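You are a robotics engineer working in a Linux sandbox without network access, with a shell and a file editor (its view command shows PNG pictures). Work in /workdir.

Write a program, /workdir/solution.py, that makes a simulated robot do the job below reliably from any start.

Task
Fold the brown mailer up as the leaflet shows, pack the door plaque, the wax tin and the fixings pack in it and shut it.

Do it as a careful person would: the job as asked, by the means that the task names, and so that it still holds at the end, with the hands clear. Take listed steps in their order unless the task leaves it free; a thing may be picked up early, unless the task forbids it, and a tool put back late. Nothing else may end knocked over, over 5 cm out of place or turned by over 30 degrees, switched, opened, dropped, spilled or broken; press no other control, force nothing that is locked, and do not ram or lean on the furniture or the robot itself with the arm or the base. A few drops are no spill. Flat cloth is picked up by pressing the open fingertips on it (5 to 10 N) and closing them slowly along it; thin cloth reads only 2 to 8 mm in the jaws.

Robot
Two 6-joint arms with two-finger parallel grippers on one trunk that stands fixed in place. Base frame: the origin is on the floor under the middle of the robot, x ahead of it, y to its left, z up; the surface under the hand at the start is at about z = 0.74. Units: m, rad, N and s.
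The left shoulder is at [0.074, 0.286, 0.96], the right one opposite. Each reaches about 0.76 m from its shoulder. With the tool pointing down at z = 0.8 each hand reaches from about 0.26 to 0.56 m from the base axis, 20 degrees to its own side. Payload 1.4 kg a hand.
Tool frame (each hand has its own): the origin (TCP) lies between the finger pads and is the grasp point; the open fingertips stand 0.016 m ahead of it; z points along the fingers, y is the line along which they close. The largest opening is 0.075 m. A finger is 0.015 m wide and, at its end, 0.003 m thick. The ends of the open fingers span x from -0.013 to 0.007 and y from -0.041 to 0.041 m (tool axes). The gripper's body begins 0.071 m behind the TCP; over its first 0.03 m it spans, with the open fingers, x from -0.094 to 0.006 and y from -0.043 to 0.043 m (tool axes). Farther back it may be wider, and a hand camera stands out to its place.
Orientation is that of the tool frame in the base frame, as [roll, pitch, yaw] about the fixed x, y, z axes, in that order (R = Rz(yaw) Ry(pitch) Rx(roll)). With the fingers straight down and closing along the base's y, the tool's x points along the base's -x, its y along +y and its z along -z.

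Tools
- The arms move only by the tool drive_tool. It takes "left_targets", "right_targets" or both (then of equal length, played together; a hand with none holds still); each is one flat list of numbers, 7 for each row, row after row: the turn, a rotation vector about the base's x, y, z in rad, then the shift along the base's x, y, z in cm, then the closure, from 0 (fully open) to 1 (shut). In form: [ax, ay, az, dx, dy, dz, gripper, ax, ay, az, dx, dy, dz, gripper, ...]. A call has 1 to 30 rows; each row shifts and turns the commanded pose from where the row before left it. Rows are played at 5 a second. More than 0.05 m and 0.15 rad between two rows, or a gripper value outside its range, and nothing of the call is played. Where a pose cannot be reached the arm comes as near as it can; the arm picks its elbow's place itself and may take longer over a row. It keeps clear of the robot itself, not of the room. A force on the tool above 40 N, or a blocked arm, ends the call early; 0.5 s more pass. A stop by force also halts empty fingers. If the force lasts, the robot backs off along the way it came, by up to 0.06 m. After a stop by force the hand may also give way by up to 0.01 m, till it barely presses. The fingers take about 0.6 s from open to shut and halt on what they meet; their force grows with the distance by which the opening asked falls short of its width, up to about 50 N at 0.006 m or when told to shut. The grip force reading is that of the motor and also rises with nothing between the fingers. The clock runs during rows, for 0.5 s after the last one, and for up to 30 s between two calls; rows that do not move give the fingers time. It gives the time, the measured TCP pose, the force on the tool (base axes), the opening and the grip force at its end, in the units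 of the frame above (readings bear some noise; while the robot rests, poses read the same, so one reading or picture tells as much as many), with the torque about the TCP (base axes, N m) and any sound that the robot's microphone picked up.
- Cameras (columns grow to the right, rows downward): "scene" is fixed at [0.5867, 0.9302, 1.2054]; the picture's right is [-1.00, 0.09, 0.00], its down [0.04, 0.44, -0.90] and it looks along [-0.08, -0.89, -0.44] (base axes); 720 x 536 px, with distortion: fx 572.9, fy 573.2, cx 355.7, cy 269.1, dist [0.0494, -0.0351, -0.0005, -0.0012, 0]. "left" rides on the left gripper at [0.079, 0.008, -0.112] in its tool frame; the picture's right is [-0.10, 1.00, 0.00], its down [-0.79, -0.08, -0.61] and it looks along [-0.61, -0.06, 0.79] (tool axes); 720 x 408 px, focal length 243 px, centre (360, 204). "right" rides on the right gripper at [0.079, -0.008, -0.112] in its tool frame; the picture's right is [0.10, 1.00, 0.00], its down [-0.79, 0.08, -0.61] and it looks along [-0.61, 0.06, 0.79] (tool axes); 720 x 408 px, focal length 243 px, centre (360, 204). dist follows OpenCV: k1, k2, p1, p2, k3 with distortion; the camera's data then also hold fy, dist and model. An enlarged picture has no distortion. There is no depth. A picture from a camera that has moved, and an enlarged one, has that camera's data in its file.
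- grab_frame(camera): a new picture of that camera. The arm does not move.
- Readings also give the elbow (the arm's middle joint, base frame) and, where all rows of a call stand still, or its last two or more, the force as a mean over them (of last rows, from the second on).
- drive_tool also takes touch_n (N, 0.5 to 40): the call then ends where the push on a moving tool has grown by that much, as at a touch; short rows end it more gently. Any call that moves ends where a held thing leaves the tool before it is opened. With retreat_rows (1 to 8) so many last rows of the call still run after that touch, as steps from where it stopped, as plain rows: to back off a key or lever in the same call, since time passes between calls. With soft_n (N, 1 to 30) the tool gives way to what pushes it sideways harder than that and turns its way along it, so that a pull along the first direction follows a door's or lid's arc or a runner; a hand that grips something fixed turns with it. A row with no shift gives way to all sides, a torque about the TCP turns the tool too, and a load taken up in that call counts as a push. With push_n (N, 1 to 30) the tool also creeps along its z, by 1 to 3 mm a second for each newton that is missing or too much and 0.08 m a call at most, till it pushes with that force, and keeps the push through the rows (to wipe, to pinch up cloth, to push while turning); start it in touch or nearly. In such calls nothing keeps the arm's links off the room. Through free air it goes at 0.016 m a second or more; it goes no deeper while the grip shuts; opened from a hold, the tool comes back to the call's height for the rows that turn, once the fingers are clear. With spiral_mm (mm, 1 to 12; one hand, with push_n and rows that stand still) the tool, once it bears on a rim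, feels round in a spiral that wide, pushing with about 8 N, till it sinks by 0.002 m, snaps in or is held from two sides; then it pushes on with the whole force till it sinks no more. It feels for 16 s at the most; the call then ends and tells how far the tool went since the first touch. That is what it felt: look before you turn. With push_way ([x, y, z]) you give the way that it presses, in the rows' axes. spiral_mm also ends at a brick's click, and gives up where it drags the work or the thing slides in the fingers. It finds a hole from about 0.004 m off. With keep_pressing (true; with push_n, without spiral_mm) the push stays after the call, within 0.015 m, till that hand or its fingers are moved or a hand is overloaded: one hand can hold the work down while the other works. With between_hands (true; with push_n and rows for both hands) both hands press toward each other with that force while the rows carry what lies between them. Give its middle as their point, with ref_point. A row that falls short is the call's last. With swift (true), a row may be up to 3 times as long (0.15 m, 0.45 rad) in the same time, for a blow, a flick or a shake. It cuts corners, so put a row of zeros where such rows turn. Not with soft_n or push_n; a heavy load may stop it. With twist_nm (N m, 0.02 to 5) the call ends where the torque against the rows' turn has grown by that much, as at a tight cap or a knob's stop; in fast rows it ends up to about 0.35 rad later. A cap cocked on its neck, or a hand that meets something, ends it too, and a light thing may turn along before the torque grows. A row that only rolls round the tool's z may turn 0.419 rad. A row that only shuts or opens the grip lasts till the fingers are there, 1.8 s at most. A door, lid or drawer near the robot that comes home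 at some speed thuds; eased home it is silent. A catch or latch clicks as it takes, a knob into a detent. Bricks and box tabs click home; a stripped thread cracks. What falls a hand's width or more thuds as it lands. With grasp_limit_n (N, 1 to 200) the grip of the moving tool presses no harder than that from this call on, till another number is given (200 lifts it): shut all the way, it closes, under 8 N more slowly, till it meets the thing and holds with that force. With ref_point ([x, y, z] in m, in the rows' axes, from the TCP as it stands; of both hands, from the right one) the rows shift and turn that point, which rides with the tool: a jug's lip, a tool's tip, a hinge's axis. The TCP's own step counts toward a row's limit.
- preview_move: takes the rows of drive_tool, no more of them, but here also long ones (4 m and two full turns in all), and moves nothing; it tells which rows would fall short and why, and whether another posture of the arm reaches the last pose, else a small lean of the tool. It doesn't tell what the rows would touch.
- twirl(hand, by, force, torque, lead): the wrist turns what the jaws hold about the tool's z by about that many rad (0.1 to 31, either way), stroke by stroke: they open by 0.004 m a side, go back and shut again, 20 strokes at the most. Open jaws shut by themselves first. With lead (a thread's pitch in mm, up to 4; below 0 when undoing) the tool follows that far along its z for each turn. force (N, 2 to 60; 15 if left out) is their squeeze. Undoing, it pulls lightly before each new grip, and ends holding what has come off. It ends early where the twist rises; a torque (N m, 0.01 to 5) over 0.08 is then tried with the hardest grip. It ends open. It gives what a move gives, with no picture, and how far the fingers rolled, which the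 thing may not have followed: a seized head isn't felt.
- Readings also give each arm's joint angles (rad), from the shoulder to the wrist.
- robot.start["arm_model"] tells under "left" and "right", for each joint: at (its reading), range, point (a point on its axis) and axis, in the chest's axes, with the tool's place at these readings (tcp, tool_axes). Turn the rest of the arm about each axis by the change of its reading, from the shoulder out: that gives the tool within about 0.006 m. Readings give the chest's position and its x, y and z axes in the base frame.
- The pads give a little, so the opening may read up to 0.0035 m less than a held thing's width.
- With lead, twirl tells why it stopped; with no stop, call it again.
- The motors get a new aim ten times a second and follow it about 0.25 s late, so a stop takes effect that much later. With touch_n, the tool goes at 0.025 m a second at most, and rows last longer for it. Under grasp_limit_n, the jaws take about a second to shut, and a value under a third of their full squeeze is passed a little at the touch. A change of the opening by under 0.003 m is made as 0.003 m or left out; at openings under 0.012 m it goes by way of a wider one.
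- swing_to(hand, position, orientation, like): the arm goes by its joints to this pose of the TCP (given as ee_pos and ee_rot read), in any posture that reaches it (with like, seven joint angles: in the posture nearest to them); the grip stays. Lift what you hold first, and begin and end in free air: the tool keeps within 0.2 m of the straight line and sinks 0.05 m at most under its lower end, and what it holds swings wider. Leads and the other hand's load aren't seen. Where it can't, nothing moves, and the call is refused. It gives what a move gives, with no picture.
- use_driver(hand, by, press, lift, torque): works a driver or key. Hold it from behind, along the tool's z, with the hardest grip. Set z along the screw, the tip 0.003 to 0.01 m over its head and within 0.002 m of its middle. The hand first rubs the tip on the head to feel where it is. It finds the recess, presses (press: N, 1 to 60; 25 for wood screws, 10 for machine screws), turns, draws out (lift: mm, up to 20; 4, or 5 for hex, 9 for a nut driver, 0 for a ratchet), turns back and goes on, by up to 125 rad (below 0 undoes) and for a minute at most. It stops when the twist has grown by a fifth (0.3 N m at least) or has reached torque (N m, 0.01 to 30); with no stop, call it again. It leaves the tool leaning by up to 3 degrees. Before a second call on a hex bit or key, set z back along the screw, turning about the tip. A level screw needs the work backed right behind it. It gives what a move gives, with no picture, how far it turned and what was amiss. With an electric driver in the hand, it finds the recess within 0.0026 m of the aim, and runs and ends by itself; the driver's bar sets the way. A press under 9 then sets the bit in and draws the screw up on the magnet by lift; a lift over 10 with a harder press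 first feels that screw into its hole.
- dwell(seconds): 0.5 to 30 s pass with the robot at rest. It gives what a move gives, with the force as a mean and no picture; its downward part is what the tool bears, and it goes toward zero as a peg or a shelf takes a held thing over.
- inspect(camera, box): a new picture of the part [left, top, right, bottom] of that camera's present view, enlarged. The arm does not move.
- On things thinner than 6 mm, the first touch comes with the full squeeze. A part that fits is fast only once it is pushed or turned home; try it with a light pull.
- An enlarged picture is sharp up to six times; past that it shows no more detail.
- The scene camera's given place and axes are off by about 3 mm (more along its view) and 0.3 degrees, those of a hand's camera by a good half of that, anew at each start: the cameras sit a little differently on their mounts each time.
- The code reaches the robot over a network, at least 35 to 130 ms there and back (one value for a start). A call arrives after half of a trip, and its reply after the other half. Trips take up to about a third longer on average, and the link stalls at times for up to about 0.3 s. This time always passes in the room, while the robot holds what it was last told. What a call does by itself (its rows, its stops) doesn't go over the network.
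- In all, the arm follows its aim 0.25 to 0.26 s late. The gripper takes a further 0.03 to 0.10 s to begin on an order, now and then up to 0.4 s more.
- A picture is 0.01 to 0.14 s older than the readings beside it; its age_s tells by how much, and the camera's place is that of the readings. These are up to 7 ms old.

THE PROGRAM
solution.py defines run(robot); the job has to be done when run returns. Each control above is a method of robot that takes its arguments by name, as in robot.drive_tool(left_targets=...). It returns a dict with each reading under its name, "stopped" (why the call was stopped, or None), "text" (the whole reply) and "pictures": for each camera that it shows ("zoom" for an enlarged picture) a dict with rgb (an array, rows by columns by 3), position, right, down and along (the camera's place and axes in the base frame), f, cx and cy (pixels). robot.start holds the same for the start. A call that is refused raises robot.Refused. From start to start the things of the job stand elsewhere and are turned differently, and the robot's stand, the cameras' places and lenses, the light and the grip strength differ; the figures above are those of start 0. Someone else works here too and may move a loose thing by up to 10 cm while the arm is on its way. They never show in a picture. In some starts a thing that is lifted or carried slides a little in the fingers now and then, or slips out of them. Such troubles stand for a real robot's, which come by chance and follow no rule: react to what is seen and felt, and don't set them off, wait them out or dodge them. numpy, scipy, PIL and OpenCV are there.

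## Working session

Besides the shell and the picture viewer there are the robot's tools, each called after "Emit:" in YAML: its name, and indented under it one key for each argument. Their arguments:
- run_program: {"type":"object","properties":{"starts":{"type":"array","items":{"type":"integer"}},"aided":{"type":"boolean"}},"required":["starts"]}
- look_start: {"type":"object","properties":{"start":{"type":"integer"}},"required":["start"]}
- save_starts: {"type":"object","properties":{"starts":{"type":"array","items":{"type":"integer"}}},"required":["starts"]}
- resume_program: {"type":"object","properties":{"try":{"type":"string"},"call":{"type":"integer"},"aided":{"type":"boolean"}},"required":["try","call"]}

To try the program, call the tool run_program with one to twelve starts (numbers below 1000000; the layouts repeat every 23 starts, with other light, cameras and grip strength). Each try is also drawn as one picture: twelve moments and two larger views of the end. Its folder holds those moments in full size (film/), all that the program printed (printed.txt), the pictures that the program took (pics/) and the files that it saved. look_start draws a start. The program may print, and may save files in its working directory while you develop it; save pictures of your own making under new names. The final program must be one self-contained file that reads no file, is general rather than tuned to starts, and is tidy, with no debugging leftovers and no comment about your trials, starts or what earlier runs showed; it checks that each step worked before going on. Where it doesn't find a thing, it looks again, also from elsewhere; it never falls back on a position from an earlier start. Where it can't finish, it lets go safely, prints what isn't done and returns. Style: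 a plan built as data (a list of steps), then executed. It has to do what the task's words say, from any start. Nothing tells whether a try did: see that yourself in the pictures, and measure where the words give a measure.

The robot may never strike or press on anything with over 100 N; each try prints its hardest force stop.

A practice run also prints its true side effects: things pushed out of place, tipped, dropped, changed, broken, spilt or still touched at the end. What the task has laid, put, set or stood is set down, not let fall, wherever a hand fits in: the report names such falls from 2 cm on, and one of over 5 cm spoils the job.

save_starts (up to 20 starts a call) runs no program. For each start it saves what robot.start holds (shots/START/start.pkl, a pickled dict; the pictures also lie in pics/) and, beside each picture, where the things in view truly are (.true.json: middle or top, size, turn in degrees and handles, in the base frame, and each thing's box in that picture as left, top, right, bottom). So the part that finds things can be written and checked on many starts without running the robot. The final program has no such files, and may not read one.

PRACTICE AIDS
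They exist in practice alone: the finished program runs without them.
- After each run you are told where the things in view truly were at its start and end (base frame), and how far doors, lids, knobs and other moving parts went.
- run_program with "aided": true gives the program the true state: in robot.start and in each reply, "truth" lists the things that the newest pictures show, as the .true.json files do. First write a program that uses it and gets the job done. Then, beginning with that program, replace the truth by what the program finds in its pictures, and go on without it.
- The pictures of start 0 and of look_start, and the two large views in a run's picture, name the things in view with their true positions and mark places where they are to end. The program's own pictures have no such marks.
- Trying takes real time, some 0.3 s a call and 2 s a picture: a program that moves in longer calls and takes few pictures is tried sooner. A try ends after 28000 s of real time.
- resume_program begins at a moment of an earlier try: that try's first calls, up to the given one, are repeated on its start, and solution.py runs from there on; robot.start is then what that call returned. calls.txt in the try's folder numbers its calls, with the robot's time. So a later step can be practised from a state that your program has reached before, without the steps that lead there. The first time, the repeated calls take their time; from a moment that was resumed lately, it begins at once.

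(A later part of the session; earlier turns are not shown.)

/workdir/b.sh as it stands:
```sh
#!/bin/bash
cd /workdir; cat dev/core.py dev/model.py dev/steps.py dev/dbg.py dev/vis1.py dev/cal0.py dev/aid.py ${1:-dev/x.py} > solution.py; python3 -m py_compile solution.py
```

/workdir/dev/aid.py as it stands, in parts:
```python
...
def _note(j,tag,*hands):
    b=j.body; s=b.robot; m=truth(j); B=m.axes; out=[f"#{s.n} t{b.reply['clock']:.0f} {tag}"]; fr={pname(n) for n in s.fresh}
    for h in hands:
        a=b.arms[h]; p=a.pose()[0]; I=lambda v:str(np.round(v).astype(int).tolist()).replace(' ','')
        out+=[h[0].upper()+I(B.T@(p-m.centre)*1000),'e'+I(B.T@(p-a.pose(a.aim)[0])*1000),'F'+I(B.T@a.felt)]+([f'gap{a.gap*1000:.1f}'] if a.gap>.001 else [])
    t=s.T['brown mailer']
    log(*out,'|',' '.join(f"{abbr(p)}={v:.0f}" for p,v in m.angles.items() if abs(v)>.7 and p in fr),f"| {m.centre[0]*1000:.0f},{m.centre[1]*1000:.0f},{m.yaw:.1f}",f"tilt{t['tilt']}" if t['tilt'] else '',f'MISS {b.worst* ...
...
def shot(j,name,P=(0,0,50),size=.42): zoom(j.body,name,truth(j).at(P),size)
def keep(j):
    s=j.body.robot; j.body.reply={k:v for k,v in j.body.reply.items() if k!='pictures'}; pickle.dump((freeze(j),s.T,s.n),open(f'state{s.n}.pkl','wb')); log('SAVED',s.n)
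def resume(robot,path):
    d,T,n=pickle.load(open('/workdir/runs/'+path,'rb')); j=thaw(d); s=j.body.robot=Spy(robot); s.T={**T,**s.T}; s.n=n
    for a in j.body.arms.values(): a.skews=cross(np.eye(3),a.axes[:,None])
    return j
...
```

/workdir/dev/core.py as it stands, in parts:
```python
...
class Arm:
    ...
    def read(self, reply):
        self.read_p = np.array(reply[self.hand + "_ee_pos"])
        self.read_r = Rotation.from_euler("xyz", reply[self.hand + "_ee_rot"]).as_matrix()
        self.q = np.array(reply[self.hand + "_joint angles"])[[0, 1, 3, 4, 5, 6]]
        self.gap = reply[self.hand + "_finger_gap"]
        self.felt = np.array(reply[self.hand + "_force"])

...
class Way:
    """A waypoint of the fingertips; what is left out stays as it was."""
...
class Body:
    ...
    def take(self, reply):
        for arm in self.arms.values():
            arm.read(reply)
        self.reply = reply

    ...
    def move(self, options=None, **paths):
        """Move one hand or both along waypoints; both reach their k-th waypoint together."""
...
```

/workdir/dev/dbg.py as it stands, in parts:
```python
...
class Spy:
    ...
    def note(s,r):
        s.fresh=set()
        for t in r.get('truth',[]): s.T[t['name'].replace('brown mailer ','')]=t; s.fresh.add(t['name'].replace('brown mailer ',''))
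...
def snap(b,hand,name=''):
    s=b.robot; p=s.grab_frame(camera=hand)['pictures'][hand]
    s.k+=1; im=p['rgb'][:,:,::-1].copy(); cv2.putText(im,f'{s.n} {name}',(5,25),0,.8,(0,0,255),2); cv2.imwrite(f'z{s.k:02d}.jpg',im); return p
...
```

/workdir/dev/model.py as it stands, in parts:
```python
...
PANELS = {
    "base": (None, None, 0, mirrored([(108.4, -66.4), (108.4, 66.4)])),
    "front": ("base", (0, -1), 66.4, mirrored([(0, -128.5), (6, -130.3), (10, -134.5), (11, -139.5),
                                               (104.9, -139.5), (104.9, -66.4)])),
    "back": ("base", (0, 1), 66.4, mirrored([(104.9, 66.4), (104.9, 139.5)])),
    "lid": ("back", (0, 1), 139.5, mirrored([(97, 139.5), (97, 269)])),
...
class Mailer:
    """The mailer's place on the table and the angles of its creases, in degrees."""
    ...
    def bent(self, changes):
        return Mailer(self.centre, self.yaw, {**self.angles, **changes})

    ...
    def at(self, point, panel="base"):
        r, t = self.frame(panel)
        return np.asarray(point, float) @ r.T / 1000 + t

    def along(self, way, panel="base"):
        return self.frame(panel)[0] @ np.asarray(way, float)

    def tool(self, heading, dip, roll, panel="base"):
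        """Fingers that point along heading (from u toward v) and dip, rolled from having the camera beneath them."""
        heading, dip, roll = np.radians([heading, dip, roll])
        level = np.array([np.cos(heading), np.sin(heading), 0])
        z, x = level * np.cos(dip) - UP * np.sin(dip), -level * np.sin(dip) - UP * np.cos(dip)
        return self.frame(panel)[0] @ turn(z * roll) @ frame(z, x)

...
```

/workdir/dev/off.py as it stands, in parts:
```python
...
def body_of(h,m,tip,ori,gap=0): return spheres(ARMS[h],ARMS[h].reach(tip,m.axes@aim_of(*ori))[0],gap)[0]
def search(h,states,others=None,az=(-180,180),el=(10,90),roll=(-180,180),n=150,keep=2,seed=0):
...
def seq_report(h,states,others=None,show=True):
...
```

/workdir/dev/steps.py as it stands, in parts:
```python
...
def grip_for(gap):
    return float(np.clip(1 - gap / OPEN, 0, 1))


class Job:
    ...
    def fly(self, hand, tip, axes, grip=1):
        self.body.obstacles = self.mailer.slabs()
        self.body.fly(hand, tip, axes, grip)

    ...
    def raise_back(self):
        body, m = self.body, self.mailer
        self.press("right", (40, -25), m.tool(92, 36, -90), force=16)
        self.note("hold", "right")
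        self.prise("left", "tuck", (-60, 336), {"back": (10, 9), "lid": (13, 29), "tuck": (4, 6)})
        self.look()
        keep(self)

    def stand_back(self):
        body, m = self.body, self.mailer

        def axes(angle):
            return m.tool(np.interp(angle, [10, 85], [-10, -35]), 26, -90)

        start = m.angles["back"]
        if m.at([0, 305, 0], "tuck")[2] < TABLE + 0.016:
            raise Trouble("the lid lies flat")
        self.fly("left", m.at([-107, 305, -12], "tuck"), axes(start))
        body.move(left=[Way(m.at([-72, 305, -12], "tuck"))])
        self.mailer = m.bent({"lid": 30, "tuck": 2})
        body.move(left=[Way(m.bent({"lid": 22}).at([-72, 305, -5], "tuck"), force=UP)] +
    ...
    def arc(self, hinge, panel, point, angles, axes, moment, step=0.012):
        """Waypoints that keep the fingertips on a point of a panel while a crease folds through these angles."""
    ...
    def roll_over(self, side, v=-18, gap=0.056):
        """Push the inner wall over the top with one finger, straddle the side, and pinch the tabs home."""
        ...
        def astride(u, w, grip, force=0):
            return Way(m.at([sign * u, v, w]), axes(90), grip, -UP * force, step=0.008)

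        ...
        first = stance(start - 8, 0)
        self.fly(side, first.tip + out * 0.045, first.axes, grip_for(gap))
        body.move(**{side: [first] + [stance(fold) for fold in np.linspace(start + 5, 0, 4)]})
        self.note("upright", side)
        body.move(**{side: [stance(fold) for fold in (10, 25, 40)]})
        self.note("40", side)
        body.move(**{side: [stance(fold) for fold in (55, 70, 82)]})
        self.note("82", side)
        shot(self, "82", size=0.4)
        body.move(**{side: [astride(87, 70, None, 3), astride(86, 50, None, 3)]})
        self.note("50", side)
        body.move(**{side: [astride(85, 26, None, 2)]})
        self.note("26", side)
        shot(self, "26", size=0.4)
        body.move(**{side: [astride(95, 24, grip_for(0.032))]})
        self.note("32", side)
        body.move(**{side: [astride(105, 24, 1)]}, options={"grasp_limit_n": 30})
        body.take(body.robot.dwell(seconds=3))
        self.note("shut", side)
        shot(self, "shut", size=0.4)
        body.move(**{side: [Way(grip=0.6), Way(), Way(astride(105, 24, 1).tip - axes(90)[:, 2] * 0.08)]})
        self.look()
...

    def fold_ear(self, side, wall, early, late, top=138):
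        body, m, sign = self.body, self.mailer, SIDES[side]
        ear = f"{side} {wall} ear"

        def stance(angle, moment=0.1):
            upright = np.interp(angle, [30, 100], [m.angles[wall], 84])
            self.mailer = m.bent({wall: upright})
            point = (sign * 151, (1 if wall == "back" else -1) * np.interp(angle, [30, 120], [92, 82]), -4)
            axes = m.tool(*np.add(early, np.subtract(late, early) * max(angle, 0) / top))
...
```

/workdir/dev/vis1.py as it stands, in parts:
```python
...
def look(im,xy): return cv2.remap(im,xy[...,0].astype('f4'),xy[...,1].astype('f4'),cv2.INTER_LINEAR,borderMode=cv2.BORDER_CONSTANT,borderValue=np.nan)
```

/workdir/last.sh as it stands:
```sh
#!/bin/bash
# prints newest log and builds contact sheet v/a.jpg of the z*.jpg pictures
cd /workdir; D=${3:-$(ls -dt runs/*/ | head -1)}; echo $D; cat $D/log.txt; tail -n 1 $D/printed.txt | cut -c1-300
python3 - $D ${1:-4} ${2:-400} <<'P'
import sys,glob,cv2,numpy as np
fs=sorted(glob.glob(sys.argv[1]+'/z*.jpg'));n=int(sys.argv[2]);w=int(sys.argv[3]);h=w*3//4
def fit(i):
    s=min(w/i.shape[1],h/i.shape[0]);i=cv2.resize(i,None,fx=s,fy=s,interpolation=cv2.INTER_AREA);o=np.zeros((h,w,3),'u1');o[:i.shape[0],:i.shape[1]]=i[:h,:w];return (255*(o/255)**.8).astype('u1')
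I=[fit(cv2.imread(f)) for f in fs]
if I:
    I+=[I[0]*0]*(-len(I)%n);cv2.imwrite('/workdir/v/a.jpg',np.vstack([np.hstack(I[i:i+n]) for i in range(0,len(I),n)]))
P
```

```bash
cd /workdir && ls runs | tail -30; cat runs/054_start8/log.txt; ls runs/054_start8 runs/054_start8/film; cat runs/052_start8/log.txt
```

```text
029_start8
030_start8
031_start8
032_start1
032_start21
032_start8
033_start8
034_start8
035_start8
036_start8
037_start8
038_start8
039_start8
040_start8
041_start8
042_start8
043_start8
044_start8
045_start8
046_start8
047_start8
048_start8
049_start8
050_start13
050_start2
050_start8
051_start8
052_start8
053_start8
054_start8
#224 t537 there R[47,-69,54] e[2,-3,-1] F[2,-2,0] gap2.7 | front=85 back=66 lid=9 RFE=80 RBE=79 RO=38 RT=1 RI=1 LFE=92 LO=44 LT=1 LI=1 | 416,145,-90.0 tilt1 MISS 6
#225 t540 free R[45,-69,101] e[0,0,-2] F[0,0,-1] gap37.7 | front=78 back=66 lid=9 RFE=76 RBE=79 RO=38 RT=1 RI=1 LFE=92 LO=44 LT=1 LI=1 | 416,145,-90.3  
#233 t552 ear R[115,55,59] e[-2,6,6] F[-1,0,1] gap2.2 | front=78 back=66 lid=9 RFE=76 RBE=78 RO=38 RT=1 RI=1 LFE=92 LO=44 LT=1 LI=1 | 416,150,-90.3  
#234 t555 pressed R[104,26,44] e[-5,-2,2] F[-2,0,10] gap2.2 | front=78 back=90 lid=9 RFE=76 RBE=89 RO=38 RT=1 RI=1 LFE=92 LO=43 LT=1 LI=1 | 419,150,-91.3  
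SAVED 234
#237 t562 upright L[-183,-17,105] e[-18,-3,-7] F[-7,0,-1] gap55.4 | back=92 RFE=76 RBE=97 RO=38 RT=1 RI=1 LFE=92 LBE=89 LW=-3 LO=64 LT=4 LI=4 | 427,122,-89.2 tilt2 
#238 t564 40 L[-193,-20,101] e[-29,-13,-6] F[-12,-1,6] gap54.9 | back=92 lid=9 RFE=76 RBE=105 RO=38 RT=1 RI=1 LFE=92 LW=-3 LO=56 LT=12 LI=13 | 427,93,-85.5  
#239 t566 82 L[-188,-22,74] e[-36,-19,-9] F[-6,0,4] gap55.3 | back=92 RFE=76 RBE=108 RO=38 RT=1 RI=1 LFE=92 LBE=88 LW=-2 LO=29 LT=22 LI=68 | 424,86,-83.4  
#241 t568 50 L[-151,-14,43] e[-13,-12,-8] F[-2,-1,2] gap55.8 | back=92 RFE=76 RBE=104 RO=38 RT=1 RI=1 LFE=92 LBE=93 LO=25 LT=17 LI=136 | 420,100,-83.7  
#242 t569 26 L[-146,-10,22] e[-10,-8,-4] F[-1,0,2] gap55.8 | back=92 RFE=76 RBE=104 RO=38 RT=1 RI=1 LFE=102 LBE=93 LO=13 LT=16 LI=153 | 420,100,-83.6  
#244 t570 32 L[-141,-4,23] e[0,-3,-1] F[0,-1,2] gap32.0 | back=92 RFE=76 RBE=103 RO=38 RT=1 RI=1 LFE=92 LBE=93 LO=12 LT=15 LI=153 | 419,105,-84.2  
#246 t575 shut L[-140,-2,23] e[4,-1,-1] F[1,1,1] | back=92 RFE=76 RBE=102 RO=38 RT=1 RI=1 LFE=92 LBE=91 LO=11 LT=14 LI=153 | 418,112,-84.7  
#248 t578 free L[-150,-38,93] e[-1,1,-1] F[0,1,0] gap30.1 | back=92 RFE=76 RBE=102 RO=38 RT=1 RI=1 LFE=92 LW=-1 LO=26 LT=9 LI=97 | 418,112,-85.0  
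SAVED 249
runs/054_start8:
calls.txt
film
film.png
log.txt
pics
printed.txt
rec.pkl
solution.py
state234.pkl
state249.pkl
z01.jpg
z02.jpg
z03.jpg
z04.jpg

runs/054_start8/film:
00_531s.png
01_531s.png
02_531s.png
03_562s.png
04_562s.png
05_562s.png
06_562s.png
07_562s.png
08_562s.png
09_579s.png
10_579s.png
11_579s.png
#190 t457 grasp L[-45,-70,55] e[-1,2,0] F[1,-1,0] gap2.7 | front=85 back=67 RFE=76 RBE=78 LFE=92 LBE=81 | 384,312,-87.6  
#191 t459 there L[-47,-68,54] e[1,-1,0] F[1,-1,1] gap2.7 | front=87 back=66 RFE=76 RBE=78 LFE=92 LBE=81 | 383,347,-87.6  
#195 t469 under R[240,-39,9] e[0,-2,0] F[1,-1,2] L[-44,-63,103] e[-1,-1,-2] F[-1,0,-2] gap2.7 | front=66 back=66 RFE=76 RBE=78 LFE=92 LBE=81 | 388,353,-86.0 tilt21 
#197 t471 down R[239,-33,15] e[1,-1,-3] F[0,-1,-2] L[-47,-68,54] e[-1,-2,0] F[0,1,6] gap2.7 | front=87 back=66 lid=10 RFE=76 RBE=78 RO=9 RT=5 RI=4 LFE=92 LBE=81 | 382,351,-85.8  
#199 t482 up R[114,-31,133] e[-3,-2,3] F[3,-2,0] L[-47,-68,54] e[-2,-3,0] F[1,0,9] gap2.7 | front=87 back=66 lid=10 RFE=89 RBE=86 RO=82 RT=7 RI=6 LFE=92 LBE=81 | 382,351,-86.0  
#201 t485 free R[250,-30,78] e[2,0,-5] F[-1,1,-1] | front=87 back=66 lid=10 RFE=84 RBE=79 RO=44 RT=1 RI=1 LFE=92 LBE=81 | 382,351,-86.3  
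#204 t492 there L[-44,-70,54] e[-1,2,0] F[-1,-2,0] gap2.7 | front=86 back=66 lid=10 RFE=82 RBE=79 RO=42 RT=1 LFE=92 LBE=81 | 383,147,-89.5 tilt1 
#205 t495 free L[-46,-73,102] e[-2,1,-2] F[0,0,0] gap37.7 | front=78 back=66 lid=10 RFE=76 RBE=79 RO=42 RT=1 LFE=92 LBE=81 | 383,146,-89.5  
SAVED 206
#212 t508 grasp R[47,-72,57] e[-1,8,2] F[1,-1,1] gap2.7 | front=82 back=66 lid=10 RFE=77 RBE=79 RO=39 RT=1 RI=1 LFE=92 LBE=81 | 393,149,-89.7 tilt2 
#216 t518 under L[-235,-39,7] e[0,-4,-2] F[-1,1,-1] R[47,-65,100] e[-1,0,-5] F[0,0,-2] gap2.7 | front=67 back=66 RFE=76 RBE=79 RO=39 RT=1 RI=1 LFE=92 LBE=81 | 388,149,-89.5 tilt19 
#218 t520 down L[-236,-37,17] e[1,-4,-1] F[-2,1,-1] R[47,-71,52] e[2,0,-3] F[3,-1,7] gap2.7 | front=86 back=66 lid=10 RFE=82 RBE=79 RO=38 RT=1 RI=1 LFE=92 LBE=81 LO=10 LT=5 LI=5 | 385,145,-89.7  
#220 t530 up L[-114,-33,128] e[4,0,-1] F[-3,1,0] R[46,-73,52] e[2,-1,-3] F[3,-1,8] gap2.7 | front=86 back=66 RFE=82 RBE=79 RO=38 RT=1 RI=1 LFE=92 LBE=87 LO=84 LT=6 LI=6 | 386,145,-89.7  
#222 t534 free L[-249,-32,83] e[0,2,0] F[2,-1,1] | front=86 back=66 lid=10 RFE=82 RBE=79 RO=38 RT=1 RI=1 LFE=92 LBE=81 LO=45 LT=1 LI=1 | 386,145,-89.7  
SAVED 222
#225 t540 upright L[-133,-13,110] e[3,-4,-1] F[-1,1,1] gap55.9 | front=86 back=66 RFE=82 RBE=79 RO=38 RT=1 RI=1 LFE=92 LBE=89 LO=89 LT=3 LI=3 | 386,145,-89.7  
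#226 t542 40 L[-98,-17,105] e[7,-6,-2] F[-1,1,2] gap55.9 | front=86 back=66 RFE=82 RBE=79 RO=38 RT=1 RI=1 LFE=93 LBE=95 LO=90 LT=33 LI=14 | 386,145,-89.7  
#227 t544 82 L[-87,-20,80] e[-1,-8,-3] F[0,1,4] gap55.9 | front=86 back=66 RFE=82 RBE=79 RO=38 RT=1 RI=1 LFE=93 LBE=94 LO=90 LT=27 LI=64 | 386,145,-89.7  
#229 t545 50 L[-89,-20,70] e[-3,-8,20] F[-5,-8,28] gap55.6 | front=86 back=67 RFE=81 RBE=79 RO=38 RT=1 RI=1 LFE=125 LBE=94 LO=92 LT=11 LI=90 | 386,145,-89.7  
   !#230 stops so far: 1, the hardest at 46 N stopped in row 4 (left hand): the force on the tool passed its limit at 46 N (the readings are from after the stop); the commanded pose is now the measured one ['stops so far'] stopped in row 4 (left hand): the force on the tool passed its limit at 46 N (the readings are from after the stop); the commanded pose is now the measured one
```

```bash
cd /workdir && ./last.sh 2 700 runs/054_start8 >/dev/null; cp v/a.jpg v/b.jpg; ls v | head -60; ls runs/052_start8
```

```text
a.jpg
all0.jpg
all1.jpg
b.jpg
calls.txt
film
film.png
log.txt
pics
printed.txt
rec.pkl
solution.py
state206.pkl
state222.pkl
z01.jpg
z02.jpg
z03.jpg
z04.jpg
z05.jpg
```

View /workdir/runs/054_start8/film/03_562s.png

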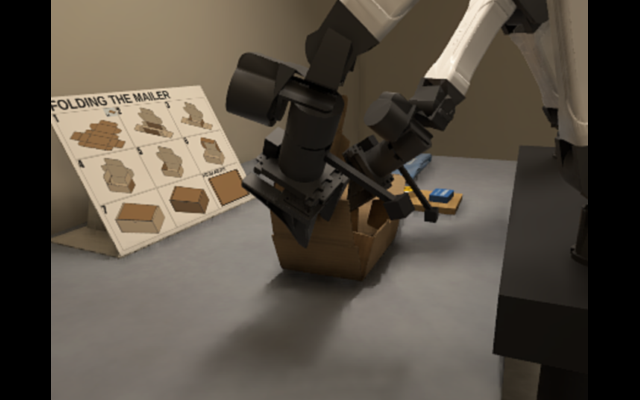

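```bash
cd /workdir
python3 - <<'E'
s=open('dev/steps.py').read()
s+='''
    def lean_lid(self, top=-38):
        """Bend the lid back, out of the way of the sides."""
        body, m, point = self.body, self.mailer, (-55, 232, 4)
        start, axes = m.angles["lid"], m.tool(80, 40, 0)
        first = m.bent({"lid": start + 12}).at(point, "lid")
        self.fly("left", first + m.along([0, -0.02, 0.01]), axes)
        body.move(left=[Way(first)] + self.arc("lid", "lid", point, np.linspace(start - 4, top, 4), axes, -0.25))
        body.take(body.robot.dwell(seconds=4))
        self.note("leant", "left", "right")
        body.move(left=self.arc("lid", "lid", point, (top / 2, 0, 15), axes, 0, step=0.02))
        self.look()
        self.note("free", "left")
'''
open('dev/steps.py','w').write(s)
E
cat > dev/x.py <<'E'
def run(robot):
    j=resume(robot,'054_start8/state234.pkl'); b=j.body; b.worst=0; b.obstacles=[]
    j.lean_lid(); keep(j); j.roll_over('left'); shot(j,'end'); keep(j)
E
./b.sh
```

```text
(no output)
```

Emit:
resume_program:
  try: "054_start8"
  call: 234
  aided: true

```text
start 8: the program ran to its end; ended at 601 s after 20 calls; force stops 0; side effects: mailer right back ear is still touched; mailer left inner is still touched; picture: runs/055_start8/film.png
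truly, at the start (base frame, m): brown mailer middle [0.376, 0.112, 0.741], turned -59.0 degrees; door plaque middle [0.474, -0.234, 0.765], turned 93.0 degrees; brown mailer inside top [0.38, 0.114, 0.743], turned -59.0 degrees; wax tin middle [0.394, -0.234, 0.765], turned 90.0 degrees; fixings pack middle [0.314, -0.234, 0.765], turned 85.0 degrees; order board middle [0.394, -0.234, 0.748], turned 90.0 degrees; brown mailer front wall middle [0.288, 0.059, 0.741], turned to 0.0 degrees (shut 90.0, open 0.0); brown mailer right front ear middle [0.359, -0.056, 0.741], turned to -0.0 degrees (shut 90.0, open 0.0); brown mailer left front ear middle [0.22, 0.175, 0.741], turned to -0.0 degrees (shut 90.0, open 0.0); brown mailer right outer wall middle [0.451, -0.012, 0.741], turned to 0.0 degrees (shut 90.0, open 0.0); brown mailer back wall middle [0.465, 0.165, 0.741], turned to -0.0 degrees (shut 90.0, open 0.0); brown mailer left outer wall middle [0.301, 0.236, 0.741], turned to 0.0 degrees (shut 90.0, open 0.0); brown mailer right wall top middle [0.472, -0.046, 0.741], turned to 0.0 degrees (shut 90.0, open 0.0); brown mailer left wall top middle [0.281, 0.27, 0.741], turned to 0.0 degrees (shut 90.0, open 0.0); brown mailer right back ear middle [0.533, 0.049, 0.741], turned to 0.0 degrees (shut 90.0, open 0.0); brown mailer right inner wall middle [0.492, -0.08, 0.741], turned to 0.0 degrees (shut 90.0, open 0.0)
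truly, at the end (base frame, m): brown mailer middle [0.428, 0.151, 0.742], turned -96.0 degrees; wax tin middle [0.394, -0.234, 0.765], turned 90.0 degrees; fixings pack middle [0.314, -0.234, 0.765], turned 85.0 degrees; brown mailer right back ear middle [0.452, 0.04, 0.776], turned to 85.1 degrees (shut 90.0, open 0.0); brown mailer left inner wall middle [0.44, 0.271, 0.821], turned to 71.1 degrees (shut 90.0, open 0.0); brown mailer right outer wall middle [0.413, 0.009, 0.754], turned to 19.8 degrees (shut 90.0, open 0.0); brown mailer right front ear middle [0.371, 0.044, 0.782], turned to 76.0 degrees (shut 90.0, open 0.0); brown mailer left wall top middle [0.444, 0.303, 0.803], turned to 32.4 degrees (shut 90.0, open 0.0); brown mailer left front ear middle [0.394, 0.261, 0.782], turned to 86.9 degrees (shut 90.0, open 0.0); brown mailer right wall top middle [0.409, -0.028, 0.768], turned to 1.0 degrees (shut 90.0, open 0.0); brown mailer left outer wall middle [0.441, 0.281, 0.771], turned to 52.3 degrees (shut 90.0, open 0.0); brown mailer right lid wing middle [0.481, 0.02, 0.88], turned to 0.0 degrees (shut 90.0, open 0.0); brown mailer left lid wing middle [0.508, 0.268, 0.88], turned to -1.4 degrees (shut 90.0, open 0.0); brown mailer right inner wall middle [0.405, -0.065, 0.782], turned to 1.0 degrees (shut 90.0, open 0.0); brown mailer back wall middle [0.493, 0.144, 0.778], turned to 90.8 degrees (shut 90.0, open 0.0); brown mailer front wall middle [0.354, 0.159, 0.777], turned to 77.7 degrees (shut 90.0, open 0.0)
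truly, parts that move: brown mailer front wall turns from 90 (shut) to 0 (open) degrees: 0 at the start, 0 to 86.3 on the way, 77.7 at the end; brown mailer right front ear turns from 90 (shut) to 0 (open) degrees: -0 at the start, -0 to 81.6 on the way, 76 at the end; brown mailer left front ear turns from 90 (shut) to 0 (open) degrees: -0 at the start, -0 to 98 on the way, 86.9 at the end; brown mailer right outer wall turns from 90 (shut) to 0 (open) degrees: 0 at the start, 0 to 38.5 on the way, 19.8 at the end; brown mailer back wall turns from 90 (shut) to 0 (open) degrees: -0 at the start, -0 to 90.8 on the way, 90.8 at the end; brown mailer left outer wall turns from 90 (shut) to 0 (open) degrees: 0 at the start, 0 to 90.4 on the way, 52.3 at the end; brown mailer right wall top turns from 90 (shut) to 0 (open) degrees: 0 at the start, 0 to 1.2 on the way, 1 at the end; brown mailer left wall top turns from 90 (shut) to 0 (open) degrees: 0 at the start, 0 to 63.9 on the way, 32.4 at the end
```

```bash
cd /workdir && ./last.sh 2 600
```

```text
runs/055_start8/
#238 t570 leant L[-68,75,142] e[-2,-4,-7] F[0,-3,0] R[112,28,44] e[-3,-1,2] F[-1,1,9] gap2.2 | front=78 back=90 lid=-10 RFE=76 RBE=77 RO=11 RT=1 RI=1 LBE=86 LT=1 | 446,159,-105.0  
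#239 t572 free L[-47,0,158] e[0,-1,-3] F[0,1,0] | front=78 back=90 lid=-2 RFE=76 RBE=77 RO=11 RT=1 RI=1 LFE=92 LBE=86 | 446,159,-105.0  
SAVED 239
#242 t584 upright L[-129,-16,110] e[7,-5,-2] F[-2,1,0] gap55.8 | back=90 RFE=76 RBE=77 RO=10 RT=1 RI=1 LFE=92 LBE=90 LO=90 LT=4 LI=3 | 446,159,-104.7 tilt1 MISS 15
#243 t585 40 L[-119,20,102] e[-1,-12,-5] F[-5,1,3] gap55.9 | back=90 RFE=76 RBE=89 RO=20 RT=1 RI=1 LFE=92 LBE=90 LW=1 LO=90 LT=15 LI=12 | 422,148,-92.4  
#244 t587 82 L[-111,21,84] e[-6,-3,1] F[-2,-3,9] gap56.1 | back=91 RFE=76 RBE=89 RO=20 RT=1 RI=1 LFE=98 LBE=90 LW=-2 LO=90 LT=64 LI=12 | 422,143,-92.4  
#246 t589 50 L[-100,23,53] e[5,4,3] F[1,1,5] gap55.9 | RFE=76 RBE=88 RO=20 RT=1 RI=1 LFE=89 LBE=90 LW=-6 LO=88 LT=46 LI=86 | 425,144,-94.0  
#247 t590 26 L[-94,26,36] e[9,8,10] F[2,-2,9] gap56.1 | back=91 RFE=76 RBE=88 RO=20 RT=1 LFE=89 LBE=90 LW=-9 LO=89 LT=42 LI=98 | 425,144,-94.2  
#249 t592 32 L[-96,25,34] e[14,13,10] F[3,-1,2] gap36.6 | back=91 RFE=76 RBE=86 RO=20 RT=1 RI=1 LFE=89 LBE=90 LO=89 LT=39 LI=110 | 429,147,-96.1  
#251 t596 shut L[-104,28,33] e[14,14,9] F[4,1,1] gap16.8 | RFE=76 RBE=85 RO=20 RT=1 RI=1 LFE=90 LBE=90 LW=-6 LO=90 LT=53 LI=117 | 429,150,-96.6  
#253 t600 free L[-119,-20,94] e[4,1,-1] F[1,2,0] gap29.9 | RFE=76 RBE=85 RO=20 RT=1 RI=1 LFE=87 LBE=88 LW=-1 LO=52 LT=32 LI=71 | 428,151,-96.1  
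SAVED 254
```

```bash
cd /workdir
cat > o3.py <<'E'
exec(open('dev/off.py').read())
A={'back':66,'lid':10,'front':87,'left outer':45,'right outer':40}; A.update({e:82 for e in PANELS if 'ear' in e})
m=Mailer((.385,.145),-90).bent(A)
H=body_of('right',m,m.at([45,-121,0],'front'),(180,68,0),3)
st=[(k,k.at([-140,205,-4],'left wing'),0,('left wing',)) for k in (m.bent({'back':b}) for b in(58,74,90))]
search('left',st,[H]*3,az=(-40,40),el=(10,70),n=100)
E
time python3 o3.py
```

```text
left [(np.float64(1.8), [40, 18, 45]), (np.float64(0.3), [39, 34, -132])]
    0 [-0.3  0.5  2.3 -0.5  0.5 -1.4] {'left wing': 7, 'left inner': 16}
    1 [-0.3  0.3  2.4 -0.5  0.5 -1.4] {'left wing': 7}
    2 [-0.3  0.2  2.6 -0.4  0.5 -1.5] {'left wing': 6}
real	0m5.540s
user	0m4.927s
sys	0m0.440s
```

```bash
cd /workdir && sed -i 's/az=(-40,40),el=(10,70)/az=(-25,5),el=(10,80)/' o3.py && python3 o3.py
```

```text
left [(np.float64(-2.4), [5, 33, 180]), (np.float64(-2.4), [5, 33, 179])]
    0 [-0.3  1.1  1.   1.4  0.6  1.1] {'left wing': 3, 'joint': 11}
    1 [-0.4  1.   1.3  1.3  0.6  1.1] {'left wing': 4, 'left inner': 15, 'joint': 16}
    2 [-0.4  0.8  1.5  1.3  0.6  1. ] {'left wing': 2, 'left inner': 5, 'joint': 19}
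```

```bash
cd /workdir && cat > o3.py <<'E'
exec(open('dev/off.py').read())
A={'back':66,'lid':10,'front':87,'left outer':45,'right outer':40}; A.update({e:82 for e in PANELS if 'ear' in e})
m=Mailer((.385,.145),-90).bent(A)
H=body_of('right',m,m.at([45,-121,0],'front'),(180,68,0),3)
for dip in (55,65,75):
  st=[(k,k.at([-50,310,-14],'tuck'),m.tool(78,d,0),0,('tuck',)) for k,d in ((m.bent({'back':b}),dip+(b-55)*.3) for b in(55,74,94))]
  print(dip,seq_report('left',st,H))
E
python3 o3.py
```

```text
    0 [ 0.2  0.6  1.2  0.7  1.6 -0. ] {'tuck': 3}
    1 [0.2 0.4 1.4 0.9 1.6 0. ] {'tuck': 2}
    2 [0.3 0.1 1.6 1.  1.6 0.1] {'tuck': 5}
55 (2, 'tuck', 1)
    0 [ 0.2  0.8  0.7  1.1  1.6 -0. ] {'tuck': 3}
    1 [0.2 0.6 1.  1.2 1.6 0. ] {'tuck': 1}
    2 [0.3 0.3 1.3 1.2 1.6 0.1] {'tuck': 10}
65 (1, 'tuck', 1)
    0 [ 0.2  0.9  0.6  1.3  1.6 -0. ] {'joint3': -29, 'tuck': -1, 'elbow': 13}
    1 [0.2 0.8 0.7 1.5 1.6 0. ] {'joint3': -136, 'tuck': 2, 'elbow': 18}
    2 [0.3 0.5 1.1 1.5 1.6 0.1] {'joint3': 5, 'tuck': 14}
75 (-136, 'joint3', 1)
```

```bash
cd /workdir && python3 - <<'E'
s=open('dev/steps.py').read()
s+='''
    def right_back(self):
        """Hook a finger over the tuck and draw the back wall upright."""
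        body, m = self.body, self.mailer

        def stance(angle, height=312):
            return Way(m.bent({"back": angle}).at([-50, height, -14], "tuck"), m.tool(78, np.interp(angle, [55, 95], [56, 68]), 0), step=0.02)

        start = m.angles["back"] - 3
        first = stance(start, 355)
        self.fly("left", first.tip, first.axes)
        body.move(left=[stance(angle) for angle in np.linspace(start, 94, 4)])
        self.note("drawn", "left")
        body.move(left=[stance(82), stance(74), stance(74, 360)])
        self.look()
        self.note("free", "left")
'''
open('dev/steps.py','w').write(s)
E
cat > dev/x.py <<'E'
def run(robot):
    j=resume(robot,'052_start8/state222.pkl'); b=j.body; b.worst=0; b.obstacles=[]
    j.right_back(); keep(j); j.roll_over('left'); shot(j,'end'); keep(j)
E
./b.sh
```

```text
(no output)
```

Emit:
resume_program:
  try: "052_start8"
  call: 222
  aided: true

```text
start 8: the program crashed; ended at 572 s after 18 calls; force stops 0; side effects: mailer front is still touched; mailer left side is still touched; mailer left inner is still touched; picture: runs/056_start8/film.png
truly, at the start (base frame, m): brown mailer middle [0.376, 0.112, 0.741], turned -59.0 degrees; door plaque middle [0.474, -0.234, 0.765], turned 93.0 degrees; brown mailer inside top [0.38, 0.114, 0.743], turned -59.0 degrees; wax tin middle [0.394, -0.234, 0.765], turned 90.0 degrees; fixings pack middle [0.314, -0.234, 0.765], turned 85.0 degrees; order board middle [0.394, -0.234, 0.748], turned 90.0 degrees; brown mailer front wall middle [0.288, 0.059, 0.741], turned to 0.0 degrees (shut 90.0, open 0.0); brown mailer right front ear middle [0.359, -0.056, 0.741], turned to -0.0 degrees (shut 90.0, open 0.0); brown mailer left front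 ear middle [0.22, 0.175, 0.741], turned to -0.0 degrees (shut 90.0, open 0.0); brown mailer right outer wall middle [0.451, -0.012, 0.741], turned to 0.0 degrees (shut 90.0, open 0.0); brown mailer back wall middle [0.465, 0.165, 0.741], turned to -0.0 degrees (shut 90.0, open 0.0); brown mailer left outer wall middle [0.301, 0.236, 0.741], turned to 0.0 degrees (shut 90.0, open 0.0); brown mailer right wall top middle [0.472, -0.046, 0.741], turned to 0.0 degrees (shut 90.0, open 0.0); brown mailer left wall top middle [0.281, 0.27, 0.741], turned to 0.0 degrees (shut 90.0, open 0.0); brown mailer right back ear middle [0.533, 0.049, 0.741], turned to 0.0 degrees (shut 90.0, open 0.0); brown mailer right inner wall middle [0.492, -0.08, 0.741], turned to 0.0 degrees (shut 90.0, open 0.0)
truly, at the end (base frame, m): brown mailer middle [0.375, 0.169, 0.757], turned -87.0 degrees; brown mailer inside top [0.379, 0.169, 0.758], turned -87.0 degrees; fixings pack middle [0.314, -0.234, 0.765], turned 85.0 degrees; brown mailer left front ear middle [0.331, 0.264, 0.808], turned to 90.8 degrees (shut 90.0, open 0.0); brown mailer left wall top middle [0.369, 0.265, 0.847], turned to 39.3 degrees (shut 90.0, open 0.0); brown mailer left inner wall middle [0.371, 0.241, 0.821], turned to 97.0 degrees (shut 90.0, open 0.0); brown mailer left outer wall middle [0.369, 0.272, 0.808], turned to 88.2 degrees (shut 90.0, open 0.0); brown mailer front wall middle [0.307, 0.159, 0.793], turned to 86.2 degrees (shut 90.0, open 0.0); brown mailer right front ear middle [0.343, 0.053, 0.778], turned to 81.2 degrees (shut 90.0, open 0.0); brown mailer left back ear middle [0.412, 0.27, 0.811], turned to 89.2 degrees (shut 90.0, open 0.0); brown mailer right outer wall middle [0.384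, 0.03, 0.76], turned to 38.1 degrees (shut 90.0, open 0.0); brown mailer right back ear middle [0.426, 0.056, 0.78], turned to 78.6 degrees (shut 90.0, open 0.0); brown mailer right wall top middle [0.386, -0.005, 0.78], turned to 1.2 degrees (shut 90.0, open 0.0); brown mailer left lid wing middle [0.447, 0.277, 0.91], turned to -0.0 degrees (shut 90.0, open 0.0); brown mailer back wall middle [0.448, 0.168, 0.792], turned to 80.1 degrees (shut 90.0, open 0.0); brown mailer right inner wall middle [0.388, -0.038, 0.801], turned to 1.2 degrees (shut 90.0, open 0.0)
truly, parts that move: brown mailer front wall turns from 90 (shut) to 0 (open) degrees: 0 at the start, 0 to 86.4 on the way, 86.2 at the end; brown mailer right front ear turns from 90 (shut) to 0 (open) degrees: -0 at the start, -0 to 81.6 on the way, 81.2 at the end; brown mailer left front ear turns from 90 (shut) to 0 (open) degrees: -0 at the start, -0 to 95.2 on the way, 90.8 at the end; brown mailer right outer wall turns from 90 (shut) to 0 (open) degrees: 0 at the start, 0 to 38.5 on the way, 38.1 at the end; brown mailer back wall turns from 90 (shut) to 0 (open) degrees: -0 at the start, -0 to 89 on the way, 80.1 at the end; brown mailer left outer wall turns from 90 (shut) to 0 (open) degrees: 0 at the start, 0 to 90.6 on the way, 88.2 at the end; brown mailer right wall top turns from 90 (shut) to 0 (open) degrees: 0 at the start, 0 to 1.2 on the way, 1.2 at the end; brown mailer left wall top turns from 90 (shut) to 0 (open) degrees: 0 at the start, 0 to 57.8 on the way, 39.3 at the end
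Traceback (most recent call last):
  File "solution.py", line 1029, in run
    j.right_back(); keep(j); j.roll_over('left'); shot(j,'end'); keep(j)
                             ~~~~~~~~~~~^^^^^^^^
  File "solution.py", line 789, in roll_over
    body.move(**{side: [Way(grip=0.6), Way(), Way(astride(105, 24, 1).tip - axes(90)[:, 2] * 0.08)]})
    ~~~~~~~~~^^^^^^^^^^^^^^^^^^^^^^^^^^^^^^^^^^^^^^^^^^^^^^^^^^^^^^^^^^^^^^^^^^^^^^^^^^^^^^^^^^^^^^^^
  File "solution.py", line 271, in move
    self.play({hand: sum(self.trace(hand, ways, counts), []) for hand, ways in paths.items()}, **(options or {}))
    ~~~~~~~~~^^^^^^^^^^^^^^^^^^^^^^^^^^^^^^^^^^^^^^^^^^^^^^^^^^^^^^^^^^^^^^^^^^^^^^^^^^^^^^^^^^^^^^^^^^^^^^^^^^^^
  File "solution.py", line 236, in play
    raise Trouble("the move was stopped: " + self.reply["stopped"])
<run_path>.Trouble: the move was stopped: stopped in row 9 (left hand): the held thing left the tool; the commanded pose is now the measured one
```

```bash
cd /workdir && ./last.sh 2 600
```

```text
runs/056_start8/
#225 t542 drawn L[-52,36,243] e[-2,2,-1] F[0,3,0] | front=86 back=89 lid=16 RFE=82 RBE=85 RO=38 RT=1 RI=1 LFE=92 LBE=86 | 386,145,-90.0  
#226 t544 free L[-49,127,288] e[2,2,0] F[-1,-2,-2] | front=86 back=78 lid=12 RFE=81 RBE=79 RO=38 RT=1 RI=1 LFE=92 LBE=81 | 386,145,-90.0  
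SAVED 226
#229 t554 upright L[-131,-17,111] e[6,-6,-1] F[-2,0,-1] gap55.9 | front=86 back=76 RFE=81 RBE=79 RO=38 RT=1 RI=1 LFE=92 LBE=90 LO=90 LT=3 LI=3 | 386,145,-89.7  
#230 t556 40 L[-99,-21,103] e[6,-6,-5] F[-2,0,3] gap55.9 | front=86 back=76 lid=12 RFE=81 RBE=79 RO=38 RT=1 LFE=95 LBE=94 LO=91 LT=36 LI=14 | 386,145,-89.7  
#231 t558 82 L[-88,-24,78] e[-1,-7,-5] F[-1,0,4] gap55.9 | front=86 back=77 lid=12 RFE=81 RBE=79 RO=38 RT=1 LFE=95 LBE=98 LO=91 LT=58 LI=34 | 386,145,-89.7  
#233 t560 50 L[-86,-21,49] e[0,-4,-1] F[0,1,4] gap55.9 | front=86 back=77 RFE=81 RBE=79 RO=38 RT=1 RI=1 LFE=93 LBE=93 LO=90 LT=39 LI=86 | 386,145,-89.7  
#234 t562 26 L[-83,-13,27] e[2,5,1] F[0,1,2] gap56.4 | front=86 back=77 RFE=81 RBE=79 RO=38 RT=1 RI=1 LFE=92 LBE=89 LO=89 LT=33 LI=103 | 386,145,-90.0  
#236 t563 32 L[-87,-12,25] e[6,5,1] F[3,0,0] gap50.2 | front=86 back=78 RFE=81 RBE=79 RO=38 RT=1 RI=1 LFE=92 LBE=89 LO=89 LT=30 LI=111 | 385,147,-90.3  
#238 t568 shut L[-91,-11,22] e[0,2,-2] F[-1,1,-3] gap38.9 | front=86 back=80 RFE=81 RBE=79 RO=38 RT=1 RI=1 LFE=92 LBE=90 LO=90 LT=36 LI=116 | 382,159,-89.2 tilt1 
   !#240 stopped in row 9 (left hand): the held thing left the tool; the commanded pose is now the measured one [] stopped in row 9 (left hand): the held thing left the tool; the commanded pose is now the measured one
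<run_path>.Trouble: the move was stopped: stopped in row 9 (left hand): the held thing left the tool; the commanded pose is now the measured one
```

```bash
cd /workdir && ls v/a.jpg
```

```text
v/a.jpg
```

View /workdir/v/a.jpg

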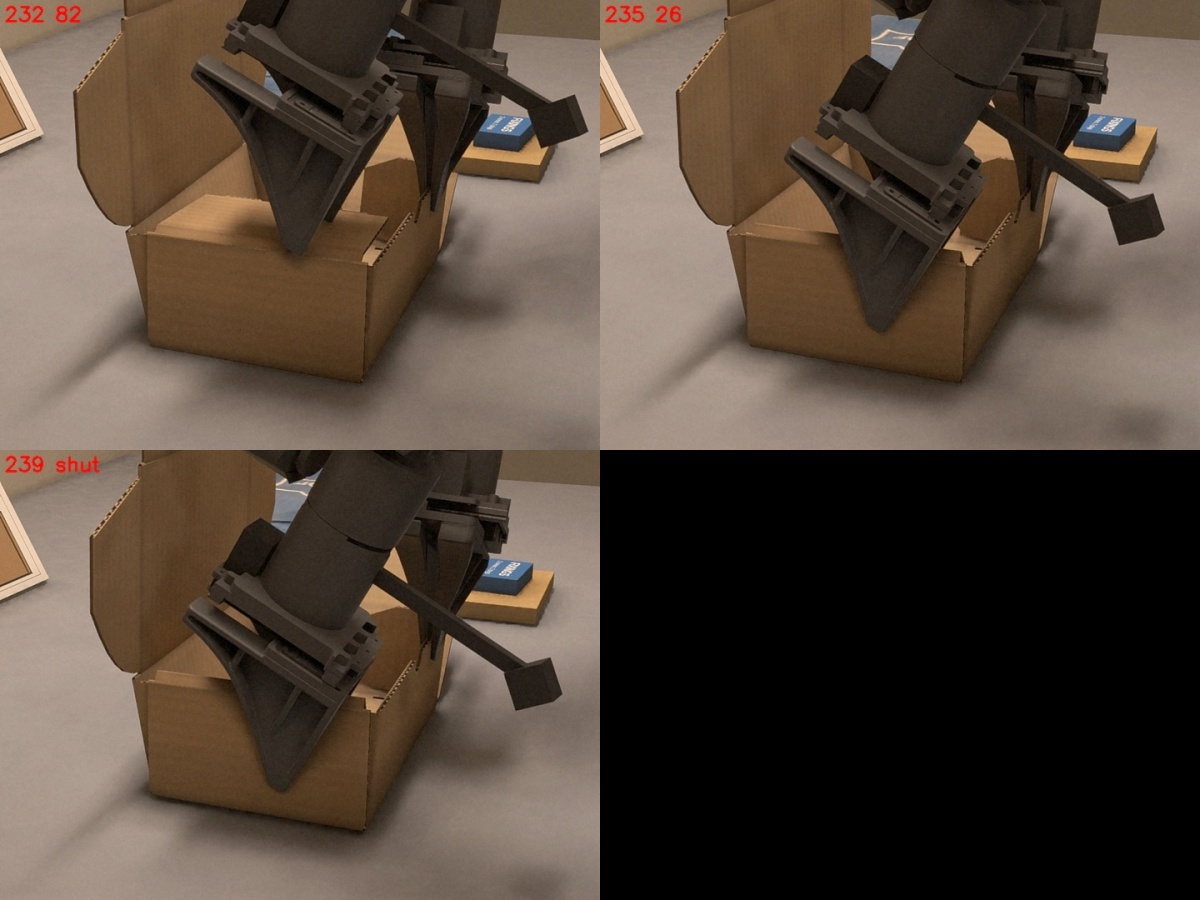

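```bash
cd /workdir && tail -8 runs/056_start8/calls.txt | cut -c1-400; cat runs/056_start8/printed.txt | tail -3 | cut -c1-300
```

```text
233 559.5 s drive_tool
234 561.7 s drive_tool
235 561.8 s inspect
236 563.0 s drive_tool
237 564.7 s drive_tool
238 568.3 s dwell
239 568.5 s inspect
240 571.5 s drive_tool
  File "solution.py", line 236, in play
    raise Trouble("the move was stopped: " + self.reply["stopped"])
<run_path>.Trouble: the move was stopped: stopped in row 9 (left hand): the held thing left the tool; the commanded pose is now the measured one
```

```bash
cd /workdir && python3 - <<'E'
s=open('dev/aid.py').read()
s=s.replace("[f'gap{a.gap*1000:.1f}'] if a.gap>.001","[f\"gap{a.gap*1000:.1f}/{b.reply[h+'_grasp_force']:.0f}N\"] if a.gap>.001")
open('dev/aid.py','w').write(s)
s=open('dev/steps.py').read()
a=s.index('        shot(self, "26", size=0.4)'); b=s.index('    def fold_ear')
s=s[:a]+'''        keep(self)
        body.move(**{side: [astride(95, 24, grip_for(0.032))]}, options={"grasp_limit_n": 200})
        self.note("32", side)
        body.take(body.robot.dwell(seconds=2))
        self.note("32", side)
        body.move(**{side: [astride(105, 24, 1)]})
        self.note("shut", side)
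        body.take(body.robot.dwell(seconds=3))
        self.note("shut", side)
        shot(self, "shut", size=0.4)
        snap(body, "right")
        snap(body, "left")

'''+s[b:]
s=s.replace('        shot(self, "82", size=0.4)\n','')
open('dev/steps.py','w').write(s)
E
cat > dev/x.py <<'E'
def run(robot):
    j=resume(robot,'056_start8/state226.pkl'); b=j.body; b.worst=0; b.obstacles=[]
    j.roll_over('left'); keep(j)
E
./b.sh
```

```text
(no output)
```

Emit:
resume_program:
  try: "056_start8"
  call: 226
  aided: true

```text
start 8: the program ran to its end; ended at 570 s after 14 calls; force stops 0; side effects: mailer front is still touched; mailer left side is still touched; mailer left inner is still touched; picture: runs/057_start8/film.png
truly, at the start (base frame, m): brown mailer middle [0.376, 0.112, 0.741], turned -59.0 degrees; door plaque middle [0.474, -0.234, 0.765], turned 93.0 degrees; brown mailer inside top [0.38, 0.114, 0.743], turned -59.0 degrees; wax tin middle [0.394, -0.234, 0.765], turned 90.0 degrees; fixings pack middle [0.314, -0.234, 0.765], turned 85.0 degrees; order board middle [0.394, -0.234, 0.748], turned 90.0 degrees; brown mailer front wall middle [0.288, 0.059, 0.741], turned to 0.0 degrees (shut 90.0, open 0.0); brown mailer right front ear middle [0.359, -0.056, 0.741], turned to -0.0 degrees (shut 90.0, open 0.0); brown mailer left front ear middle [0.22, 0.175, 0.741], turned to -0.0 degrees (shut 90.0, open 0.0); brown mailer right outer wall middle [0.451, -0.012, 0.741], turned to 0.0 degrees (shut 90.0, open 0.0); brown mailer back wall middle [0.465, 0.165, 0.741], turned to -0.0 degrees (shut 90.0, open 0.0); brown mailer left outer wall middle [0.301, 0.236, 0.741], turned to 0.0 degrees (shut 90.0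, open 0.0); brown mailer right wall top middle [0.472, -0.046, 0.741], turned to 0.0 degrees (shut 90.0, open 0.0); brown mailer left wall top middle [0.281, 0.27, 0.741], turned to 0.0 degrees (shut 90.0, open 0.0); brown mailer right back ear middle [0.533, 0.049, 0.741], turned to 0.0 degrees (shut 90.0, open 0.0); brown mailer right inner wall middle [0.492, -0.08, 0.741], turned to 0.0 degrees (shut 90.0, open 0.0)
truly, at the end (base frame, m): brown mailer middle [0.381, 0.155, 0.743], turned -89.0 degrees; brown mailer inside top [0.385, 0.155, 0.744], turned -89.0 degrees; fixings pack middle [0.314, -0.234, 0.765], turned 85.0 degrees; brown mailer left front ear middle [0.341, 0.259, 0.781], turned to 89.9 degrees (shut 90.0, open 0.0); brown mailer left outer wall middle [0.379, 0.262, 0.781], turned to 90.4 degrees (shut 90.0, open 0.0); brown mailer left inner wall middle [0.379, 0.256, 0.785], turned to 123.0 degrees (shut 90.0, open 0.0); brown mailer left wall top middle [0.379, 0.259, 0.819], turned to 56.4 degrees (shut 90.0, open 0.0); brown mailer left back ear middle [0.421, 0.26, 0.783], turned to 90.0 degrees (shut 90.0, open 0.0); brown mailer front wall middle [0.312, 0.154, 0.779], turned to 86.4 degrees (shut 90.0, open 0.0); brown mailer right front ear middle [0.343, 0.045, 0.779], turned to 81.5 degrees (shut 90.0, open 0.0); brown mailer right outer wall middle [0.382, 0.017, 0.764], turned to 38.1 degrees (shut 90.0, open 0.0); brown mailer right back ear middle [0.424, 0.044, 0.781], turned to 78.7 degrees (shut 90.0, open 0.0); brown mailer right wall top middle [0.383, -0.014, 0.788], turned to 1.2 degrees (shut 90.0, open 0.0); brown mailer back wall middle [0.452, 0.155, 0.779], turned to 82.3 degrees (shut 90.0, open 0.0); brown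 mailer left lid wing middle [0.451, 0.279, 0.882], turned to -0.0 degrees (shut 90.0, open 0.0); brown mailer right inner wall middle [0.383, -0.044, 0.813], turned to 1.2 degrees (shut 90.0, open 0.0)
truly, parts that move: brown mailer front wall turns from 90 (shut) to 0 (open) degrees: 0 at the start, 0 to 86.4 on the way, 86.4 at the end; brown mailer right front ear turns from 90 (shut) to 0 (open) degrees: -0 at the start, -0 to 81.6 on the way, 81.5 at the end; brown mailer left front ear turns from 90 (shut) to 0 (open) degrees: -0 at the start, -0 to 95.2 on the way, 89.9 at the end; brown mailer right outer wall turns from 90 (shut) to 0 (open) degrees: 0 at the start, 0 to 38.5 on the way, 38.1 at the end; brown mailer back wall turns from 90 (shut) to 0 (open) degrees: -0 at the start, -0 to 89 on the way, 82.3 at the end; brown mailer left outer wall turns from 90 (shut) to 0 (open) degrees: 0 at the start, 0 to 90.6 on the way, 90.4 at the end; brown mailer right wall top turns from 90 (shut) to 0 (open) degrees: 0 at the start, 0 to 1.2 on the way, 1.2 at the end; brown mailer left wall top turns from 90 (shut) to 0 (open) degrees: 0 at the start, 0 to 57.8 on the way, 56.4 at the end
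```

```bash
cd /workdir && ./last.sh 2 600
```

```text
runs/057_start8/
#229 t554 upright L[-131,-17,111] e[6,-6,-1] F[-2,2,-1] gap55.9/0N | front=86 back=76 RFE=81 RBE=79 RO=38 RT=1 RI=1 LFE=92 LBE=90 LO=90 LT=3 LI=3 | 386,145,-89.7  
#230 t556 40 L[-99,-21,103] e[6,-6,-5] F[-2,2,2] gap55.9/0N | front=86 back=76 lid=12 RFE=81 RBE=79 RO=38 RT=1 LFE=95 LBE=94 LO=91 LT=36 LI=14 | 386,145,-89.7  
#231 t558 82 L[-88,-24,78] e[-1,-7,-5] F[-1,-1,4] gap55.9/0N | front=86 back=77 lid=12 RFE=81 RBE=79 RO=38 RT=1 LFE=95 LBE=98 LO=91 LT=58 LI=34 | 386,145,-89.7  
#232 t559 50 L[-86,-21,49] e[0,-4,-1] F[1,0,5] gap55.9/0N | front=86 back=77 RFE=81 RBE=79 RO=38 RT=1 RI=1 LFE=93 LBE=93 LO=90 LT=39 LI=86 | 386,145,-89.7  
#233 t561 26 L[-83,-14,27] e[2,4,1] F[-1,0,5] gap56.4/2N | front=86 back=77 RFE=81 RBE=79 RO=38 RT=1 RI=1 LFE=92 LBE=89 LO=89 LT=32 LI=103 | 386,145,-90.0  
SAVED 233
#234 t562 32 L[-87,-12,25] e[4,6,1] F[3,0,3] gap49.0/48N | front=86 back=78 RFE=81 RBE=79 RO=38 RT=1 RI=1 LFE=92 LBE=89 LO=90 LT=29 LI=112 | 385,149,-90.3  
#235 t565 32 L[-90,-13,20] e[-2,2,-4] F[1,1,-4] gap42.8/49N | front=86 back=79 RFE=81 RBE=79 RO=38 RT=1 RI=1 LFE=92 LBE=90 LO=90 LT=31 LI=117 | 383,152,-89.7  
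#236 t566 shut L[-95,-11,20] e[0,1,-4] F[0,2,-4] gap32.5/38N | front=86 back=79 RFE=81 RBE=79 RO=38 RT=1 RI=1 LFE=91 LBE=90 LO=90 LT=38 LI=119 | 381,155,-89.5 tilt1 
#237 t570 shut L[-104,-12,19] e[-9,-1,-5] F[-2,3,-5] gap8.3/53N | front=86 back=82 RFE=82 RBE=79 RO=38 RT=1 RI=1 LFE=90 LBE=90 LO=90 LT=56 LI=123 | 381,155,-89.2 tilt1 
SAVED 240
```

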